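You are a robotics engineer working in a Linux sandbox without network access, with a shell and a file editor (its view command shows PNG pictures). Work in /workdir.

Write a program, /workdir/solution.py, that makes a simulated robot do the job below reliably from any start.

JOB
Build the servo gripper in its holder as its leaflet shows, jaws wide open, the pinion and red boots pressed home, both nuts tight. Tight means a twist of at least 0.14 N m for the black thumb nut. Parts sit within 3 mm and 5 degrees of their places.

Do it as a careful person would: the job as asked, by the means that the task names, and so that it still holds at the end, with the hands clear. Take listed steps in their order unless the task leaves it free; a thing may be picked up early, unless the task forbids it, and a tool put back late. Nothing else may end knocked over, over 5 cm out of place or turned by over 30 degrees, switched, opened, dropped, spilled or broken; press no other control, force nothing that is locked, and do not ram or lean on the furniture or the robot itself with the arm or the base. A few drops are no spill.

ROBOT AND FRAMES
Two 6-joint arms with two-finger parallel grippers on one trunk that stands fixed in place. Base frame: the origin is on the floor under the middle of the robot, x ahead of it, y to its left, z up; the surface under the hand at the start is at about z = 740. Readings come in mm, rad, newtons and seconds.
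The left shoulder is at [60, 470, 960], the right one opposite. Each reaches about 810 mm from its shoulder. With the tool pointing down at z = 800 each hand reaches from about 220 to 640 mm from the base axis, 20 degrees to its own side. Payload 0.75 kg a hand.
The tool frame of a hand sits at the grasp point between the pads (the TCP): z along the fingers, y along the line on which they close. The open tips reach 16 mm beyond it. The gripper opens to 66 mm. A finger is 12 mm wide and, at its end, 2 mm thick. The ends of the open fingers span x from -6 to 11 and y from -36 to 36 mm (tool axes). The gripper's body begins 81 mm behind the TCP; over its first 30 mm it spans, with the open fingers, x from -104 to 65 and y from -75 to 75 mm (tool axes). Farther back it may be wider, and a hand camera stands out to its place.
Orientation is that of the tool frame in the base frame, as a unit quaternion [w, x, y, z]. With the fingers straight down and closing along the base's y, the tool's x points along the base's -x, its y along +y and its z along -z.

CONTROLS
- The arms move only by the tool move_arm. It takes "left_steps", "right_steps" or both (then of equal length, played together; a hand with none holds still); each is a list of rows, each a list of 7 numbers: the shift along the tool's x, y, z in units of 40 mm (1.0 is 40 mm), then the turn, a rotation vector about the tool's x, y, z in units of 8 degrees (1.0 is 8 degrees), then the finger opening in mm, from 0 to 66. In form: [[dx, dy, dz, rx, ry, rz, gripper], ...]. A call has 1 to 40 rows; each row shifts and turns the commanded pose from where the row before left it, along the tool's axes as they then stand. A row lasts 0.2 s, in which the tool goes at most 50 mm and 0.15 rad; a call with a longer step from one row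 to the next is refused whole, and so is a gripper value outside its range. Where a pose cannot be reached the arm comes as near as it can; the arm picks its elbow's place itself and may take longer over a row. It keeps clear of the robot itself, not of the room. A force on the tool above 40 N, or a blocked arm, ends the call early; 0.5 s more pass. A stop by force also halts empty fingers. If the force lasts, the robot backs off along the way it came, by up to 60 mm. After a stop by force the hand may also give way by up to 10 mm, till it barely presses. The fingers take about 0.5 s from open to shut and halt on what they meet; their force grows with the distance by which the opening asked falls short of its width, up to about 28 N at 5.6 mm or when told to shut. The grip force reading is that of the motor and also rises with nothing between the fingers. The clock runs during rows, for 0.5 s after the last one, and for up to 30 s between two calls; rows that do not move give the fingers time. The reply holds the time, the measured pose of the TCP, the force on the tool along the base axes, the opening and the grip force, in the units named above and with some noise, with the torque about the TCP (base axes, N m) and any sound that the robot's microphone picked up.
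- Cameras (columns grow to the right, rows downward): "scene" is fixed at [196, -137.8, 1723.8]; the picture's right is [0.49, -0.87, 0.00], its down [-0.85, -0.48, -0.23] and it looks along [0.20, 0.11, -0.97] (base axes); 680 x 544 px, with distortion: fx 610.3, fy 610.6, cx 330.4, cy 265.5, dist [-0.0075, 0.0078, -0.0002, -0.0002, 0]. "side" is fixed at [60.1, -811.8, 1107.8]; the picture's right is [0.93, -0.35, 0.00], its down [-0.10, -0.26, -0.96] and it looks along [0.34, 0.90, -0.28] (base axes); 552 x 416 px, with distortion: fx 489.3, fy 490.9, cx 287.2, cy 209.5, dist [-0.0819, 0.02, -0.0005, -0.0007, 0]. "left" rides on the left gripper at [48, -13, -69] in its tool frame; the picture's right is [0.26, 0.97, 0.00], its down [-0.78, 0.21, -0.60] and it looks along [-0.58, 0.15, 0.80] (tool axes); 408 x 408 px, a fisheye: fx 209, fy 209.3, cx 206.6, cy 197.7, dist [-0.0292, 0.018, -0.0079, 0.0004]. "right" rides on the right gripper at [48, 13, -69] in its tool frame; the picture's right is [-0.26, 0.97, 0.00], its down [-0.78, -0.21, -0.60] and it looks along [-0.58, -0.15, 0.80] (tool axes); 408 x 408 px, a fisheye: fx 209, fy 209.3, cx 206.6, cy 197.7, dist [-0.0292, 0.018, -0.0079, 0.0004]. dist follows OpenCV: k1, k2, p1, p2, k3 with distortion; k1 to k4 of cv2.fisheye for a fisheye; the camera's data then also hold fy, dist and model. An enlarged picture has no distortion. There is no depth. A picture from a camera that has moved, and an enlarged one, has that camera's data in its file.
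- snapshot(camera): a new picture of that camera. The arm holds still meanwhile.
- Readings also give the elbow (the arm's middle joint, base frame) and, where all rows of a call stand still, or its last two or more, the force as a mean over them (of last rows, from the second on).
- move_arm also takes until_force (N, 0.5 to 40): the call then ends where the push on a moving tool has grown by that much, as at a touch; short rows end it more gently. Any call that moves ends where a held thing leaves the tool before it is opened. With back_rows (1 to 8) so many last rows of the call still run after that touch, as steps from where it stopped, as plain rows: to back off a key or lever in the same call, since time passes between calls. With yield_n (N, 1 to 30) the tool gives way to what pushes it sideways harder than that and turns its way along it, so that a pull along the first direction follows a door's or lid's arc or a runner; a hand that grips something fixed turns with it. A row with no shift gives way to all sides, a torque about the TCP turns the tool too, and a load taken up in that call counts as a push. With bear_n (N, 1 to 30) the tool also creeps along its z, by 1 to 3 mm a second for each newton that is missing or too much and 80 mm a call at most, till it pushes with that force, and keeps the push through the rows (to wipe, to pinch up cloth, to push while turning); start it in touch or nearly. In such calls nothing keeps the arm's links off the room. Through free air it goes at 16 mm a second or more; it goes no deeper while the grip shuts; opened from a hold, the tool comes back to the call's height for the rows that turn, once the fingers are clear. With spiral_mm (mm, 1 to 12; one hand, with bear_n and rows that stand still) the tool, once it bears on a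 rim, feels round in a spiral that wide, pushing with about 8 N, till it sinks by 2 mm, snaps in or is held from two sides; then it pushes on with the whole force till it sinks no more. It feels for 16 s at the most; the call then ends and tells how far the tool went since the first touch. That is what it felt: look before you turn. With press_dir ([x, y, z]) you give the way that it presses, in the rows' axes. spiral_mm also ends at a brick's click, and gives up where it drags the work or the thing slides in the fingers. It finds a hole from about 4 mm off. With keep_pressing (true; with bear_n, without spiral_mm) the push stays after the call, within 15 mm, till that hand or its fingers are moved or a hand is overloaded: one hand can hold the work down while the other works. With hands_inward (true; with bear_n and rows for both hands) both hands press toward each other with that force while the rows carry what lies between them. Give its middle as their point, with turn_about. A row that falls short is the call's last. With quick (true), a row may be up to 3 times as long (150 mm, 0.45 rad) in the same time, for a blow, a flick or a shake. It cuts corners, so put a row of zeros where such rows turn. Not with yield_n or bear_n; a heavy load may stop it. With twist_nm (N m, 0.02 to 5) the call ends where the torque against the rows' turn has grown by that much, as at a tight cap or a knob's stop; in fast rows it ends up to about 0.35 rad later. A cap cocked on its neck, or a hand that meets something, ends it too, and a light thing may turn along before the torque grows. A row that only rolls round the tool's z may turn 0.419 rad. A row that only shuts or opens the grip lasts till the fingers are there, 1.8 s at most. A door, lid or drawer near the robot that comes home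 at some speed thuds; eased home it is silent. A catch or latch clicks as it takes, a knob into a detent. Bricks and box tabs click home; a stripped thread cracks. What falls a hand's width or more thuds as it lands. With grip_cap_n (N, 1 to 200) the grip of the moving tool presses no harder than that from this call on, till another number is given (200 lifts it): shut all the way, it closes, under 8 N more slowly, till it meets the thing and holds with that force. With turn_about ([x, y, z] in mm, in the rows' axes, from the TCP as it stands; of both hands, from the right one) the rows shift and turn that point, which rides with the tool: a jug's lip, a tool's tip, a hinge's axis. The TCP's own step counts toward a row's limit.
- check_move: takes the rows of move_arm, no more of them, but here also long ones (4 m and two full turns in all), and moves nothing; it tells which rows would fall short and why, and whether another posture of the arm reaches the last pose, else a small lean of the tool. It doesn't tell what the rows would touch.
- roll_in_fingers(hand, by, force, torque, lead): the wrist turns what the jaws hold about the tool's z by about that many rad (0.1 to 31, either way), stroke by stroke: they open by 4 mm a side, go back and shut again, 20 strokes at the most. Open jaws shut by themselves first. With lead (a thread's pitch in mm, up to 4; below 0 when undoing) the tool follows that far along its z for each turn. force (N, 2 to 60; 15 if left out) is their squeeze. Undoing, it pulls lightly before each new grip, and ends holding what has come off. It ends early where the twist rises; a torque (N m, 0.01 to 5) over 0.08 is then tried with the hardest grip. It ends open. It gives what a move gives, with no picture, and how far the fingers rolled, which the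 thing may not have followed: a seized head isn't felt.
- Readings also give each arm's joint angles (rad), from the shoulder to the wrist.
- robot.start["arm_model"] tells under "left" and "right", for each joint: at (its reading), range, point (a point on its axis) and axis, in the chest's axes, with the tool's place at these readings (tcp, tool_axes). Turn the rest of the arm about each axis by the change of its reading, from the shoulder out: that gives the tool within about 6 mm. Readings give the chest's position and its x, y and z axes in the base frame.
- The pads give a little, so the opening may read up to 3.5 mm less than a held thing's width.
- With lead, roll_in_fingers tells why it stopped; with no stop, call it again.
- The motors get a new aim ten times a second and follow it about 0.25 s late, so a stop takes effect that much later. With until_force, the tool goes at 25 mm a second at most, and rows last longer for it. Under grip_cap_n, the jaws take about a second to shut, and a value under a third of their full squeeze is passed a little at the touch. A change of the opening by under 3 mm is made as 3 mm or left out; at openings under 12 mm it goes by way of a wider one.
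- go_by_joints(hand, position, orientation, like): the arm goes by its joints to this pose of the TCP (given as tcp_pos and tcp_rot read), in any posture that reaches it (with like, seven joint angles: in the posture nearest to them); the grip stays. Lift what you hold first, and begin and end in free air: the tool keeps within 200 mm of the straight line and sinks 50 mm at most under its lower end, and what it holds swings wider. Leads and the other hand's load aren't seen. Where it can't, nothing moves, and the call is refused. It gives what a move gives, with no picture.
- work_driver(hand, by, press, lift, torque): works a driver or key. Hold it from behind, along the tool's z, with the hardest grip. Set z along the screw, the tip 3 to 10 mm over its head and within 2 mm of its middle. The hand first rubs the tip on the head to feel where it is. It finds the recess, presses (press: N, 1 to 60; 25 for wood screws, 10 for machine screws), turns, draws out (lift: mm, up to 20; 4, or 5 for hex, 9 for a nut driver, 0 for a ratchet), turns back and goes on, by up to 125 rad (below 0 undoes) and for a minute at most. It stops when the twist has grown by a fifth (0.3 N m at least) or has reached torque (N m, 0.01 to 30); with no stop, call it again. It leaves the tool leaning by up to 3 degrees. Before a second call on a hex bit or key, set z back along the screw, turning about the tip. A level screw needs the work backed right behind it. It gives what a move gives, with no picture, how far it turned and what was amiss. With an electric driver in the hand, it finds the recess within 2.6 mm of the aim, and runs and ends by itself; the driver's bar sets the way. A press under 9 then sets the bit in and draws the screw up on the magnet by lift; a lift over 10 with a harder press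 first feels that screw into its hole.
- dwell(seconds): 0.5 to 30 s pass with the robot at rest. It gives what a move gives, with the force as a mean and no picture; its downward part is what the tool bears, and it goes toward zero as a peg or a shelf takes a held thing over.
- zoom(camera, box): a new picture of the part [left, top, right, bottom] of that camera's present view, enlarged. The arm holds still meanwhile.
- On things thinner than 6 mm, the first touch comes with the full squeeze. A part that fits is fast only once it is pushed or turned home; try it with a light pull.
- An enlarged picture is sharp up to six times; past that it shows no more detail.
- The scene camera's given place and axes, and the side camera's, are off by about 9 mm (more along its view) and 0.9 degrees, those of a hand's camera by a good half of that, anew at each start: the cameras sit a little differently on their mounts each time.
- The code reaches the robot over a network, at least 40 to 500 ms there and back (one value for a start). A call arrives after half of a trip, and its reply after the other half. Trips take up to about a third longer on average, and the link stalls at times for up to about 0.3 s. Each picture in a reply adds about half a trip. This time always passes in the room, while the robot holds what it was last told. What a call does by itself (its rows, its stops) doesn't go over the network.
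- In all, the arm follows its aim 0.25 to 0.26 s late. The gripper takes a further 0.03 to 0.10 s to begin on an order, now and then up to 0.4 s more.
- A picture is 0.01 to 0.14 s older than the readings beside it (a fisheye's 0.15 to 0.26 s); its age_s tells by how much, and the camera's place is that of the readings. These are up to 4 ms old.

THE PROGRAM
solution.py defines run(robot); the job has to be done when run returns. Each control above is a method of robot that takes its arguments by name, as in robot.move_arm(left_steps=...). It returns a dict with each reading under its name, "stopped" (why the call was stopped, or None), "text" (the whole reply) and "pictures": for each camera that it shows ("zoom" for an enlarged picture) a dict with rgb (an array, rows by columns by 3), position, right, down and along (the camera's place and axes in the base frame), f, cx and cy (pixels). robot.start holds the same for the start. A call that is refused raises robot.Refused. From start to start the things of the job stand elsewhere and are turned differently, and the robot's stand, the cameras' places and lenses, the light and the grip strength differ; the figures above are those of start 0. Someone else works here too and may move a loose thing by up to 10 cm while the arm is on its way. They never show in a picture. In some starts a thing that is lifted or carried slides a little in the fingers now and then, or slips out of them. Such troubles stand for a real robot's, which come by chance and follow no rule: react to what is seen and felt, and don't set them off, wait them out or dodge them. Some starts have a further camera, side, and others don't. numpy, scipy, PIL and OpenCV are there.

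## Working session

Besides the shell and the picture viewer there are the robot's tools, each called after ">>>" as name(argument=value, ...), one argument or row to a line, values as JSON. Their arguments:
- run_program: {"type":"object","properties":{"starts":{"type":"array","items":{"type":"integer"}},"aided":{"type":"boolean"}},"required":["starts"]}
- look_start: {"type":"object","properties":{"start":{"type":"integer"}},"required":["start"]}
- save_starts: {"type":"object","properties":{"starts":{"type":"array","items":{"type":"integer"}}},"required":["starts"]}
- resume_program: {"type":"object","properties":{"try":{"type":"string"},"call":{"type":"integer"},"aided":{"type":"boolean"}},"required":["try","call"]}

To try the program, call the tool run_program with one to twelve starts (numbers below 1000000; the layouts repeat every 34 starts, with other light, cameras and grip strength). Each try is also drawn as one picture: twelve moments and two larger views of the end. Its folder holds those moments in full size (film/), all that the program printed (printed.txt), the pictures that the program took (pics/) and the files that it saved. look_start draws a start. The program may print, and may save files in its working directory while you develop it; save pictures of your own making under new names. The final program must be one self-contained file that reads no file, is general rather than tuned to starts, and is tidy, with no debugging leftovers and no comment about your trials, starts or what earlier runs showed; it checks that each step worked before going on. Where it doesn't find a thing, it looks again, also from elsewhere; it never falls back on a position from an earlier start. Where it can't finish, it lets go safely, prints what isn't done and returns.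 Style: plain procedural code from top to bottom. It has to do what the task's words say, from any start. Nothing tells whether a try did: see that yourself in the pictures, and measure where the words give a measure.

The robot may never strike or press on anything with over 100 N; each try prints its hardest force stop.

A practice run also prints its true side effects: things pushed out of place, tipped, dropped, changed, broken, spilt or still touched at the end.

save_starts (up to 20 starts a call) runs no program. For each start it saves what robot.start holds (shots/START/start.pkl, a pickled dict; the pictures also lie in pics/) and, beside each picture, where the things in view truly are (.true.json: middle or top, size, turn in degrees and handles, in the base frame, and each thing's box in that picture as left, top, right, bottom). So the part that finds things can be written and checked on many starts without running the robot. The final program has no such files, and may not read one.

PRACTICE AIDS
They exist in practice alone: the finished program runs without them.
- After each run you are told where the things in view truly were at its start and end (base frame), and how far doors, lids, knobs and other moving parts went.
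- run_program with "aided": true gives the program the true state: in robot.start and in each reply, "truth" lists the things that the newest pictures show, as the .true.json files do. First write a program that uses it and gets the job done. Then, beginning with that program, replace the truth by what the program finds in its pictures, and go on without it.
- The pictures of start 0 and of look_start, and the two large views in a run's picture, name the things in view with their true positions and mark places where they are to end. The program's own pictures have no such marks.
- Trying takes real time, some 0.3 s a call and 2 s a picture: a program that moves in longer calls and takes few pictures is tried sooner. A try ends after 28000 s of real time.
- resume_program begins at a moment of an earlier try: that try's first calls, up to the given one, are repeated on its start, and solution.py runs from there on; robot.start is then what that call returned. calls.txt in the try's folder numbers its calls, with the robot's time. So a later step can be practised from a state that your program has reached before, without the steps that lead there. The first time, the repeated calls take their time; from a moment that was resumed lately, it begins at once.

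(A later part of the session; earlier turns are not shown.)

```bash
cd /workdir && cat src/l_nuts.py src/m_run.py; cat devlib.py base.py
```

```text
# ---------------------------------------------------------------------------
# Running a nut down. The studs lie too far off for a hand that points straight
# down, so the leaning hand swings about the stud's axis, stroke by stroke.
# ---------------------------------------------------------------------------

PITCH, STROKE_STEP, STROKE_GAP = 1.0, 7.5 * DEG, 4.5
TIGHT_TWIST = 0.14


def stroke_runs(work, arm, pose, grasp, count):
    """Of so many clockwise steps of a nut's pose, the unbroken runs over which the grasp works."""
    nut = (SHAPES["nut"], pose)
    bodies = [body for body in obstacles(work) if body[0] is not nut[0] or np.linalg.norm((body[1] - pose)[:2, 3]) > 10]
    angles = -np.arange(count) * STROKE_STEP
    tools = np.array([pose @ turn_z(angle) @ grasp["pose"] for angle in angles])
    costs, joints, runs = posture_cost(arm, tools), joints_for(arm, tools), [[]]
    for k, angle in enumerate(angles):
        works = costs[k] < 6 and crowding_cost(work, bodies, nut, tools[k], grasp["width"] + 2 * STROKE_GAP) < 6
        if not works or k and np.abs(joints[k] - joints[k - 1]).max() > 0.35:
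            runs.append([])
        if works:
            runs[-1].append(angle)
    return runs


def stroke_range(work, arm, pose, grasp):
    return np.array(max(stroke_runs(work, arm, pose, grasp, 96), key=len))


def best_stroke(work, pose):
    """The arm, the grasp and the turns for the widest strokes, up to about half a turn."""
    grasps = grasps_in(np.eye(4), HOLDS["nut"], np.arange(0, 61, 10))
    choices = [(arm, grasp, stroke_range(work, arm, pose, grasp)) for arm in work["arms"].values() for grasp in grasps]
    note([(a["hand"][0], round(np.arccos(-g["pose"][2, 2]) / DEG), len(r) * 7.5) for a, g, r in choices if len(r)])  #D
    arm, grasp, angles = max(choices, key=lambda choice: min(len(choice[2]), 30) - 3 * choice[1]["cost"] - 99 * (len(choice[2]) < 4))
    return arm, grasp, angles[max(len(angles) - 25, 0) // 2:][:25]


def stroke_path(arm, pose, grasp, angles):
    """Joint angles for the hand to follow the nut through these turns, down its thread."""
    return np.array([reachable_joints(arm, lifted(pose, (angle - angles[0]) * PITCH / (2 * np.pi)) @ turn_z(angle) @ grasp["pose"])
                     for angle in angles])


def start_thread(work, arm, seat):
    """Turn the nut that has just been set on its stud as far as the hand goes."""
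    pose = holder_pose(work) @ lifted(seat, seat_miss(work, arm, seat)[2] - 3)
    angles = np.array(stroke_runs(work, arm, lifted(pose, 3), arm["grasp"], 30)[0] or [0, -STROKE_STEP])
    note("start thread", angles[[0, -1]] / DEG, truth("nut"))  #D
    follow(work, arm, stroke_path(arm, pose, {"pose": inverse(arm["in hand"])}, angles))
    note("started", arm["force"].round(), arm["torque"], truth("nut"))  #D


def feel_stroke(work, arm, path, step, idle=None):
    """Follow a stroke so many rows at a time. Gives the twist after each piece, and whether the nut was firm.

    It is firm when the twist exceeds that of the idle stroke, or when the fingers walk off it.
    """
    twists = []
    for first in range(1, len(path), step):
        piece = path[first:first + step]
        stopped = follow(work, arm, piece)
        twists.append(arm["torque"][2])
        walked = np.linalg.norm(miss(work, arm, tool_pose(arm, piece[-1]))[0][:2])
        note("  piece", "%.2f idle %.2f walked %.1f" % (twists[-1], -9 if idle is None else idle[len(twists) - 1], walked), arm["opening"], arm["force"].round(), [t[1] for t in truth("nut")], [t[3][0] for t in truth("nut")])  #D
        if idle is not None and (stopped or walked > 4 or twists[-1] - idle[len(twists) - 1] > TIGHT_TWIST):
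            return twists, True
    return twists, False


def tighten(work, part, firm_strokes):
    """Turn a nut down till so many strokes in a row have found it firm. Tells whether it is tight on its seat."""
    arm, grasp, angles = best_stroke(work, holder_pose(work) @ part["seat"])
    if len(angles) < 4:
        return False
    opening, drop = grasp["width"] + 2 * STROKE_GAP, (angles[0] - angles[-1]) * PITCH / (2 * np.pi)

    def nut_pose(height):
        return holder_pose(work) @ lifted(part["seat"], height)

    def tool_at(height, angle):
        return nut_pose(height) @ turn_z(angle) @ grasp["pose"]

    make_room(work, arm)
    travel(work, arm, tool_at(34, angles[0]), opening)
    look_at_housing(work, arm["hand"])
    height = part["height"]
    note("tighten", arm["hand"], describe(grasp), angles[[0, -1]] / DEG, height)  #D
    sink(work, arm, tool_at(height, angles[0]), (12, 4, 0))
    idle, firm, turned = None, 0, 0.0
    while firm < firm_strokes and turned < part["height"] + 3.5:
        for _ in range(3):
            if np.abs(miss(work, arm, tool_at(height, angles[0]))[0]).max() < 1.6:
                break
            nudge(work, arm, tool_at(height, angles[0]))
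        near_seat = height < 2.0
        if near_seat and idle is None:
            idle = feel_stroke(work, arm, stroke_path(arm, nut_pose(height), grasp, angles), 4)[0]
            reached = len(angles) - 1
        else:
            arm["bound"] = True
            if not -4.5 < grip(work, arm, "nut") - grasp["width"] < 1.5:
                break
            level = height - miss(work, arm, tool_at(height, angles[0]))[0][2] - 1.5
            path = stroke_path(arm, nut_pose(level), grasp, angles)
            twists, is_firm = feel_stroke(work, arm, path, 4 if near_seat else len(path), idle)
            reached = min(4 * len(twists), len(angles) - 1) if near_seat else len(angles) - 1
            firm = firm + 1 if is_firm else 0
            turned += drop * max(reached / (len(angles) - 1), 0.3)
            height = max(height - drop * reached / (len(angles) - 1), 0)
            set_grip(work, arm, opening)
            arm["bound"] = False
        if firm < firm_strokes:
            if np.abs(miss(work, arm, tool_at(height, angles[reached]))[0][:2]).max() > 2.5:
                nudge(work, arm, tool_at(height, angles[reached]))
            follow(work, arm, stroke_path(arm, nut_pose(height), grasp, angles)[reached - 1::-1])
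            note("back", miss(work, arm, tool_at(height, angles[0]))[0].round(1), arm["force"].round(), [t[1] for t in truth("nut")])  #D
    let_go(work, arm, grasp["width"] + 1)
    housing_touched(work)
    off = look_at_seated(work, arm["hand"], part)
    peek(work, "tightened")  #D
    part["height"] = height if off is None else max(off[2], 0)
    if not is_seated("nut", off) and firm < firm_strokes:
        lose(part)
    return firm >= firm_strokes and part["height"] < 2.5
# ---------------------------------------------------------------------------
# The job
# ---------------------------------------------------------------------------

TRIES_PER_STEP = 12


def set_up(work):
    """Find the holder and learn each arm's offsets. Tells whether that worked."""
    if not any(find_holder(work) for _ in range(3)):
        return False
    return all(any(calibrate(work, arm) for _ in range(2)) for arm in work["arms"].values())


def move_part(work, parts, seat, detour=False):
    """Take the handiest of the parts, and build it in or set it down on its way there."""
    plans = [(plan(work, part, holder_pose(work) @ seat, detour), part) for part in parts]
    plans = [(*choice, part) for choice, part in plans if choice]
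    if not plans:
        for part in parts:
            lose(part)
        return
    _, arm, grasp, spot, part = min(plans, key=lambda choice: choice[0])
    try:
        if not pick_up(work, arm, part, grasp):
            note("PICK FAILED", part["kind"], truth(part["kind"]))  #D
            part["failed"].append((arm, grasp["pose"]))
        elif spot is not None:
            set_down(work, arm, spot)
        else:
            build_in(work, arm, seat)
            if part["state"] != "built":
                note("BUILD FAILED", part["kind"], part["state"], truth(part["kind"]))  #D
                part["failed"].append((arm, grasp["pose"]))
    except Slipped:
        note("SLIPPED", part["kind"], arm["opening"], truth(part["kind"]))  #D
        housing_touched(work)
    free_hands(work)


def part_in(work, kind, seat):
    """The part that is in the seat, or None. One that has dropped into it counts as built in."""
    for part in work["parts"]:
        if part["kind"] == kind and part["state"] == "loose" and part["pose"] is not None:
            if is_seated(kind, apart(kind, holder_pose(work) @ seat, part["pose"])):
                part.update(state="built", seat=seat, home=False)
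        if part["kind"] == kind and part["state"] == "built" and np.linalg.norm((part["seat"] - seat)[:2, 3]) < 20:
            return part
    return None


def make_fast(work, part):
    """Press or screw a seated part home, or slide its jaw open. Tells whether it is as it should be."""
    if part["kind"] in ("pinion", "boot") and not part["home"]:
        part["home"] = push_home(work, part)
        return part["home"]
    if part["kind"] == "nut":
        return tighten(work, part, 3)
    return part["kind"] != "rack" or keep_open(work, part)


def do_step(work, kind, seat):
    """One step of the leaflet. Tells whether it is done."""
    for attempt in range(TRIES_PER_STEP):
        if part_in(work, kind, seat) is None:
            picture = survey(work)
            if attempt == 0:
                work["before"] = picture
            if kind == "boot":
                find_jaw(work, seat)
            check_survey(work, DEV["truth"]) if attempt == 0 and kind == "servo" else None  #D
        seat = seat_now(work, kind, seat)
        if part_in(work, kind, seat) is None:
            move_part(work, [part for part in work["parts"] if part["kind"] == kind and part["state"] == "loose"
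                             and part["pose"] is not None], seat)
        part = part_in(work, kind, seat)
        if part is not None and make_fast(work, part):
            return True
    return False


def built(work, kind):
    return [part for part in work["parts"] if part["kind"] == kind and part["state"] == "built"]


def build(work):
    """Follow the leaflet. Gives what is not done, or None."""
    if not set_up(work):
        return "nothing is built: the holder was not found, or the hands' cameras could not make it out"
    for number, (kind, seat) in enumerate(STEPS):
        if not do_step(work, kind, seat):
            return "not built in: " + ", ".join(kind for kind, _ in STEPS[number:])
        note("STEP", kind, truth(kind), truth("holder"))  #D
        checkpoint(work, "done " + kind)  #D
        if kind == "nut" and len(built(work, "nut")) == 2:
            first = min(built(work, "nut"), key=lambda part: np.linalg.norm(part["seat"][:3, 3] - STEPS[number - 1][1][:3, 3]))
            if not any(tighten(work, first, 2) for _ in range(2)):
                return "a nut is not tight, and the boots are not on"
    if not all([keep_open(work, part) for part in built(work, "boot")]):
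        return "a jaw is not wide open"
    return None


def run(robot):
    work = start_work(robot)
    work["parts"] = [{"kind": kind, "state": "loose", "pose": None, "last": None, "failed": [], "height": 6.0}
                     for kind, _ in STEPS]
    try:
        undone = build(work)
    except robot.Refused as refusal:
        undone = "stopped, since the robot refused a move: %s" % refusal
    free_hands(work)
    make_room(work)
    print(undone or "The gripper is built.")
# development helpers, exec'd into the program's namespace
import pickle,os,json,sys,traceback,time as _time
DEV={'log':None,'t':0,'n':0,'calls':[],'truth':[],'sk':0,'sketch':True}
UNKNOWNS['side']=slice(52,52)
_known=known
def known(work,name,estimate=None): return np.zeros(6) if name=='side' else _known(work,name,estimate)
np.set_printoptions(suppress=True,linewidth=200,precision=2)
NAMES={'gripper housing':'holder','guide plate':'plate','gripper cover':'cover','gripper servo':'servo','rack jaw':'rack','pinion':'pinion','black thumb nut':'nut','finger boot':'boot'}
def note(*a):
    import re
    s=re.sub(r'\[ ','[',re.sub(' +',' ',' '.join(str(x) for x in a)))
    print('%d %.0f %s'%(DEV['n'],DEV['t'],s),file=DEV['log'] or sys.stdout,flush=True)
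def six(T):
    x=to_six(T); x[3:]/=DEG; return x.round(1)
def describe(g):
    T=g['pose']; return 'at %s z %s x %s'%(apply(T,TIP).round(),T[:3,2].round(2),T[:3,0].round(2))
def true_pose(n,ce,yaw):
    T=shift(ce[0],ce[1],740)@turn_z(yaw*DEG)
    if n=='rack': T=T@shift(25.5,-6.4,0)
    if n=='boot': T=T@shift(0,0,9.4)@turn_y(-np.pi/2)@shift(0,0,-12)
    return T
def draw(view,bodies,screens=(),scale=1,col=(255,255,0),im=None):
    if im is None: im=cv2.resize((255*(view['rgb'][...,::-1]/255)**.7).astype(np.uint8),None,fx=scale,fy=scale,interpolation=cv2.INTER_CUBIC)
    e=seen_edges(view,bodies,screens,most=1000) if bodies else []
    if len(e):
        px,n=edge_pixels(view,e)
        for u in px: cv2.circle(im,tuple(int(x) for x in np.round(((u+.5)*scale-.5)*16)),9,col,-1,cv2.LINE_AA,4)
    return im
def sketch(view,tag,bodies=(),screens=()):
    if not DEV['sketch']: return
    os.makedirs('dbg',exist_ok=True); im=draw(view,bodies,screens,1.25); DEV['sk']+=1
    cv2.putText(im,'%d %s'%(DEV['n'],tag),(3,14),0,.5,(255,255,255),1); cv2.imwrite('dbg/%04d_%03d_%s.jpg'%(DEV['n'],DEV['sk']%1000,tag.replace(' ','_')),im)
def truth(kind):
    return [(t['centre'],t['yaw'],t['tilt'],t['foot_top_z']) for t in DEV['truth'] if NAMES.get(t['name'])==kind]
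def peek(work,tag,point=None,size=45):
    """pictures for my own eyes"""
    p=apply(holder_pose(work),[0,0,65]) if point is None else point
    for cam in('side',):
        if cam in work['lenses']: sketch(take_view(work,cam,p+size*np.vstack([np.eye(3),-np.eye(3)]),0),'peek '+tag)
class Recorder:
    def __init__(s,robot): s.r=robot; s.start=robot.start; s.Refused=robot.Refused; DEV['truth']=robot.start.get('truth',[]); DEV['log']=open('log.txt','w'); DEV['calls'].append(('start',{},s.slim(robot.start)))
    def slim(s,r): return dict(r,pictures={k:{a:b for a,b in p.items() if a!='rgb'} for k,p in (r.get('pictures') or {}).items()})
    def __getattr__(s,name):
        def call(**kw):
            r=getattr(s.r,name)(**kw); DEV['n']+=1; DEV['t']=r.get('time',DEV['t']); DEV['truth']=r.get('truth',DEV['truth'])
            DEV['calls'].append((name,kw,s.slim(r))); DEV['last']=r
            extra=[l for l in r['text'].split('\n') if not l.startswith(('stops so far','left_','right_','chest','time','left joints','right joints'))] if 'time' in r else []
            if extra: note('TEXT',' / '.join(extra)[:260])
            return r
        return call
def checkpoint(work,tag):
    note('CHECKPOINT',tag,'cpu %.0f'%_time.process_time()); work['time']=DEV['t']; pickle.dump({k:v for k,v in work.items() if k!='robot'},open('state_%d.pkl'%DEV['n'],'wb'))
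def dev_run(robot,body):
    rec=Recorder(robot)
    try: body(rec)
    except Exception: note(traceback.format_exc()); raise
    finally: note('END cpu %.0f'%_time.process_time()); pickle.dump(DEV['calls'],open('rec.pkl','wb'))
def survey_truth(work,T):
    t=[t for t in T if t['name']=='gripper housing'][0]
    work['estimate'][:4]=[*t['centre'][:2],740,t['yaw']*DEG]; work['doubt'][:4,:4]=np.diag([16,16,4,.0005])
    seen=set()
    for t in T:
        k=NAMES.get(t['name']); key=(k,tuple(t['centre']))
        if k and k!='holder' and key not in seen: seen.add(key); work['parts'].append(dict(kind=k,state='loose',failed=[],pose=true_pose(k,t['centre'],t['yaw'])))
    hx,hy=work['estimate'][:2]
    a=np.array([[hx+168,y,740] for y in(hy-260,hy+260)]+[[hx+256,y,z] for y in(hy-260,hy+260) for z in(740,1010)])
    work['fixtures']=[(make_shape([{'corners':a,'edges':segment(a[0],a[1])}]),np.eye(4))]

def check_survey(work,T):
    for p in work['parts']:
        if p['state']!='loose': continue
        if p['pose'] is None: note('SURVEY',p['kind'],'MISSING'); continue
        c=[true_pose(p['kind'],t['centre'],t['yaw']) for t in T if NAMES.get(t['name'])==p['kind']]
        if not c: continue
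        m=centre_of(p['kind']); t=min(c,key=lambda t:np.linalg.norm(apply(t,m)-apply(p['pose'],m)))
        note('SURVEY',p['kind'],(apply(p['pose'],m)-apply(t,m)).round(1),round(wrap(yaw_of(p['pose']@inverse(t)),2*np.pi/(1 if p['kind']=='boot' else SYMMETRY[p['kind']]))/DEG,1))

def resumed(robot,folder,n):
    work=pickle.load(open('/workdir/runs/%s/state_%d.pkl'%(folder,n),'rb')); work['robot']=robot; DEV['n']=n; work.setdefault('heard','')
    for a in work['arms'].values(): take_readings(a,robot.start)
    return work
def begin(robot):
    """fresh start, or the checkpoint whose readings match"""
    import glob
    DEV['sketch']=True
    if robot.start['time']>0.5:
        for f in sorted(glob.glob('/workdir/runs/*/state_*.pkl'),reverse=True):
            w=pickle.load(open(f,'rb'))
            if all(np.abs(np.delete(robot.start[h+'_joint angles'],2)-w['arms'][h]['joints']).max()<.05 for h in HANDS) and f.split('/')[-2].split('_')[1]==os.getcwd().split('_')[-1] and abs(w.get('time',robot.start['time'])-robot.start['time'])<3:
                note('RESUMED',f); return resumed(robot,f.split('/')[-2],int(f.split('_')[-1][:-4]))
        raise Exception('no checkpoint')
    work=start_work(robot)
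    work['parts']=[dict(kind=k,state='loose',failed=[],pose=None) for k,_ in STEPS]
    T=list(robot.start['truth'])
    note('HOLDER',find_holder(work),known(work,'holder'),truth('holder'))
    T+=DEV['truth']
    for a in work['arms'].values(): calibrate(work,a)
    survey(work); check_survey(work,T+DEV['truth'])
    checkpoint(work,'surveyed')
    return work
import os
os.environ.setdefault('OMP_NUM_THREADS','1'); os.environ.setdefault('OPENBLAS_NUM_THREADS','1')
import pickle,sys,glob,re
import numpy as np
for f in sorted(glob.glob('/workdir/src/*.py'))+['/workdir/devlib.py']: exec(compile(open(f).read(),f,'exec'))
from mont import mont
DEV['sketch']=False
class Still:
    def __init__(s,n): s.start=pickle.load(open(f'/workdir/shots/{n}/start.pkl','rb'))
def all_truth(n):
    import json
    T=[]
    for f in glob.glob(f'/workdir/shots/{n}/pics/*.true.json'):
        j=json.load(open(f)); T+=j if isinstance(j,list) else j['things']
    return T
```

```bash
cd /workdir && cp -r src src_028 && cat t41.py t42.py t33.py fake.py | cut -c1-260; grep -n "pressed\|pushed" runs/028_start9/log.txt | cut -c1-200
```

```text
from t33 import *
DEV['log']=open('/dev/null','w')
def truth_of(n):
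    T=all_truth(n)
    for f in sorted(glob.glob(f'/workdir/runs/*_start{n}/rec.pkl')):
        for c in pickle.load(open(f,'rb'))[:45]:
            T+= c[2].get('truth',[])
    return T
import t33
t33.all_truth=truth_of
for n in map(int,sys.argv[1:]):
    try: work=setup(n)
    except Exception as e: print(n,'no',e); continue
    # drop duplicates
    P=[]
    for p in work['parts']:
        if not any(q['kind']==p['kind'] and np.linalg.norm(q['pose'][:3,3]-p['pose'][:3,3])<12 for q in P): P.append(p)
    work['parts']=P
    first={id(p):hold_costs(work,p,p['pose'],APPROACH_GAP,('build','move','askew')).min() for p in P}
    out=[]
    for kind,seat in STEPS:
        c=[p for p in work['parts'] if p['kind']==kind and p['state']=='loose']
        if not c: work['parts'].append(dict(kind=kind,state='built',seat=seat)); out.append(kind+':-'); continue
        costs=[hold_costs(work,p,p['pose'],APPROACH_GAP,('build','move','askew')).min() for p in c]
        p=c[int(np.argmin(costs))]
        out.append('%s:%.1f>%.1f%s'%(kind[:3],first[id(p)],min(costs),'' if min(costs)<2 else middle_of(kind,p['pose'])[:2].round())); p.update(state='built',seat=seat)
    print(n,work['estimate'][:2],' '.join(out),flush=True)
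from t33 import *
DEV['log']=open('/dev/null','w')
import t33
def truth_of(n):
    T=all_truth(n)
    for f in sorted(glob.glob(f'/workdir/runs/*_start{n}/rec.pkl')):
        for c in pickle.load(open(f,'rb'))[:45]:
            T+= c[2].get('truth',[])
    return T
t33.all_truth=truth_of
def setup2(n):
    work=setup(n); P=[]
    for p in work['parts']:
        if not any(q['kind']==p['kind'] and np.linalg.norm(q['pose'][:3,3]-p['pose'][:3,3])<12 for q in P): P.append(p)
    work['parts']=P; return work
if __name__=='__main__':
  for n,k,xy in((6,'boot',(583,14)),(5,'nut',(577,54)),(7,'rack',(646,-14))):
    work=setup2(n); print(n,[(p['kind'],middle_of(p['kind'],p['pose'])[:2].round()) for p in work['parts']])
    hard=min((p for p in work['parts'] if p['kind']==k),key=lambda p:np.hypot(*(middle_of(k,p['pose'])[:2]-xy)))
    out=[]
    for kind,seat in STEPS:
        out.append('%s %.1f'%(kind,hold_costs(work,hard,hard['pose'],APPROACH_GAP,('build','move','askew')).min()))
        c=[p for p in work['parts'] if p['kind']==kind and p['state']=='loose' and p is not hard]
        if not c: work['parts'].append(dict(kind=kind,state='built',seat=seat)); continue
        c[0].update(state='built',seat=seat)
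    print(out)
from base import *
import time
W=pickle.load(open('/workdir/runs/026_start14/state_51.pkl','rb'))
def setup(n):
    T=all_truth(n)
    work=start_work(Still(n)); survey_truth(work,T)
    d=work['estimate'][:2]-W['estimate'][:2]
    work['mat room']=cv2.warpAffine(W['mat room'],np.float32([[1,0,d[1]/2],[0,1,d[0]/2]]),W['mat room'].shape[::-1])
    work['fixtures']=[(s,shift(*d,0)@p) for s,p in W['fixtures']]
    return work
if __name__=='__main__':
  DEV['log']=open('/dev/null','w')
  for n in map(int,sys.argv[1:]):
    work=setup(n); out=[]; t0=time.time()
    for kind,seat in STEPS:
        c=[p for p in work['parts'] if p['kind']==kind and p['state']=='loose']
        if not c: work['parts'].append(dict(kind=kind,state='built',seat=seat)); out.append(kind+':-'); continue
        s=kind+':'
        for it in range(5):
            P=[(plan(work,p,holder_pose(work)@seat),p) for p in c]; P=[x for x in P if x[0]]
            if not P: s+='NONE'; p=c[0]; break
            r,p=min(P,key=lambda x:x[0][0]); s+='%s%.0f%s'%(r[1]['hand'][0].upper(),r[0],r[2]['use'][0] if r[2]['use']!='build' else '')
            if r[3] is None: break
            p['pose']=r[3]; s+='>'
        out.append(s); p.update(state='built',seat=seat)
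    print(n,work['estimate'][:2],' '.join(out),'%.0fs'%(time.time()-t0),flush=True)
# dry run against a kinematic stand-in, to catch slips of the pen before a real try
from base import *
import base,sys
class Fake:
    class Refused(Exception): pass
    def __init__(s,n):
        s.start=Still(n).start; s.T=all_truth(n); s.start['truth']=s.T; w=start_work(s); s.arms=w['arms']; s.t=0; s.lens=w['lenses']
        s.q={h:a['joints'].copy() for h,a in s.arms.items()}; s.cmd={h:tool_pose(a,a['joints']) for h,a in s.arms.items()}; s.g={h:66. for h in HANDS}
    def reply(s):
        r=dict(time=s.t,heard='snap',stopped=None,text='time',truth=s.T,pictures={})
        for h,a in s.arms.items():
            T=tool_pose(a,s.q[h]); v=to_six(T)[3:]; an=np.linalg.norm(v)
            r.update({h+'_tcp_pos':T[:3,3],h+'_tcp_rot':[np.cos(an/2),*(unit(v)*np.sin(an/2))],h+'_joint angles':np.insert(s.q[h],2,0),h+'_opening':s.g[h],h+'_wrist_force':[0,0,0],h+'_torque':[0,0,0],h+'_grasp_force':0})
        return r
    def move_arm(s,**kw):
        for h,a in s.arms.items():
            for row in kw.get(h+'_steps',[]):
                st=np.array(row[:6])*[40,40,40,8*DEG,8*DEG,8*DEG]
                assert np.linalg.norm(st[:3])<=50 and (np.linalg.norm(st[3:])<=.15 or np.linalg.norm(st[3:5])<1e-6),st
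                s.cmd[h]=s.cmd[h]@from_six(st); q=joints_for(a,s.cmd[h]); s.t+=.2
                q=s.q[h]+wrap(q-s.q[h]); 
                if np.any(q<a['limits'][:,0]) or np.any(q>a['limits'][:,1]): print('LIMIT',q)
                d=q-s.q[h]; s.q[h]=s.q[h]+np.sign(d)*np.maximum(abs(d)-FRICTION_BAND,0)
                s.g[h]=max(row[6],getattr(s,'width',0))
        s.t+=.7; return s.reply()
    def snapshot(s,**kw): return s.reply()
    dwell=snapshot
    def zoom(s,camera,box):
        T=tool_pose(s.arms[camera],s.q[camera])@s.arms[camera]['mount'] if camera in HANDS else s.lens[camera]['pose']
        assert box[2]>box[0] and box[3]>box[1]
        return dict(text='',pictures={'zoom':dict(rgb=np.zeros((408,408,3),np.uint8),position=T[:3,3],right=T[:3,0],down=T[:3,1],along=T[:3,2],f=200,cx=204,cy=204)})
if __name__=='__main__':
    import solution
    F=Fake(int(sys.argv[1]))
    base.locate=lambda *a,**k: dict(motion=np.eye(4),six=np.zeros(6),found=1,count=100,information=np.eye(6))
    base.sketch=lambda *a,**k: None
    base.find_holder=lambda w: survey_truth(dict(w,parts=[]),F.T) or True
    import t33
    def sv(w):
        W=t33.setup(int(sys.argv[1])); w['fixtures']=W['fixtures']; w['mat room']=W['mat room']
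        for p in w['parts']:
            q=[q for q in W['parts'] if q['kind']==p['kind']][0]; W['parts']=[x for x in W['parts'] if x is not q]
            if p['state']=='loose' and p['pose'] is None: p['pose']=q['pose']
    base.survey=sv
    op=base.pick_up
    def pk(work,arm,part,grasp): F.width=grasp['width']-1; return op(work,arm,part,grasp)
    base.pick_up=pk
    fs=base.feel_stroke
    def f(w,a,p,s,idle=None): r=fs(w,a,p,s,idle); return r[0],idle is not None
    base.feel_stroke=f
    os.makedirs('/tmp/fake',exist_ok=True); os.chdir('/tmp/fake'); solution.run(F)
199:207 352 pressed 8 [-0.4 0.3 44.5] [-2.7 -2.4 11.3] 'snap'
651:805 1420 pressed 7 [36.9 1.1 78.9] [1.2 -1.9 11.2] ''
665:824 1446 pressed 10 [41.8 -0. 103.9] [-8.4 -6.3 14.8] 'snap'
666:827 1450 pushed -0.2801706860579998 'snap' [([485.0, -96.0, 831.0], 90.0, 0, [819.0, 843.0]), ([337.0, 51.0, 749.0], 146.0, 90, [740.0, 759.0])]
712:876 1525 pressed 7 [-39.1 0.8 79.5] [-2.8 2. 13. ] ''
727:899 1558 pushed 1.9382360381137005 'snap' [([486.0, -95.0, 831.0], 90.0, 0, [819.0, 843.0]), ([485.0, -15.0, 833.0], 91.0, 0, [821.0, 845.0])]
```

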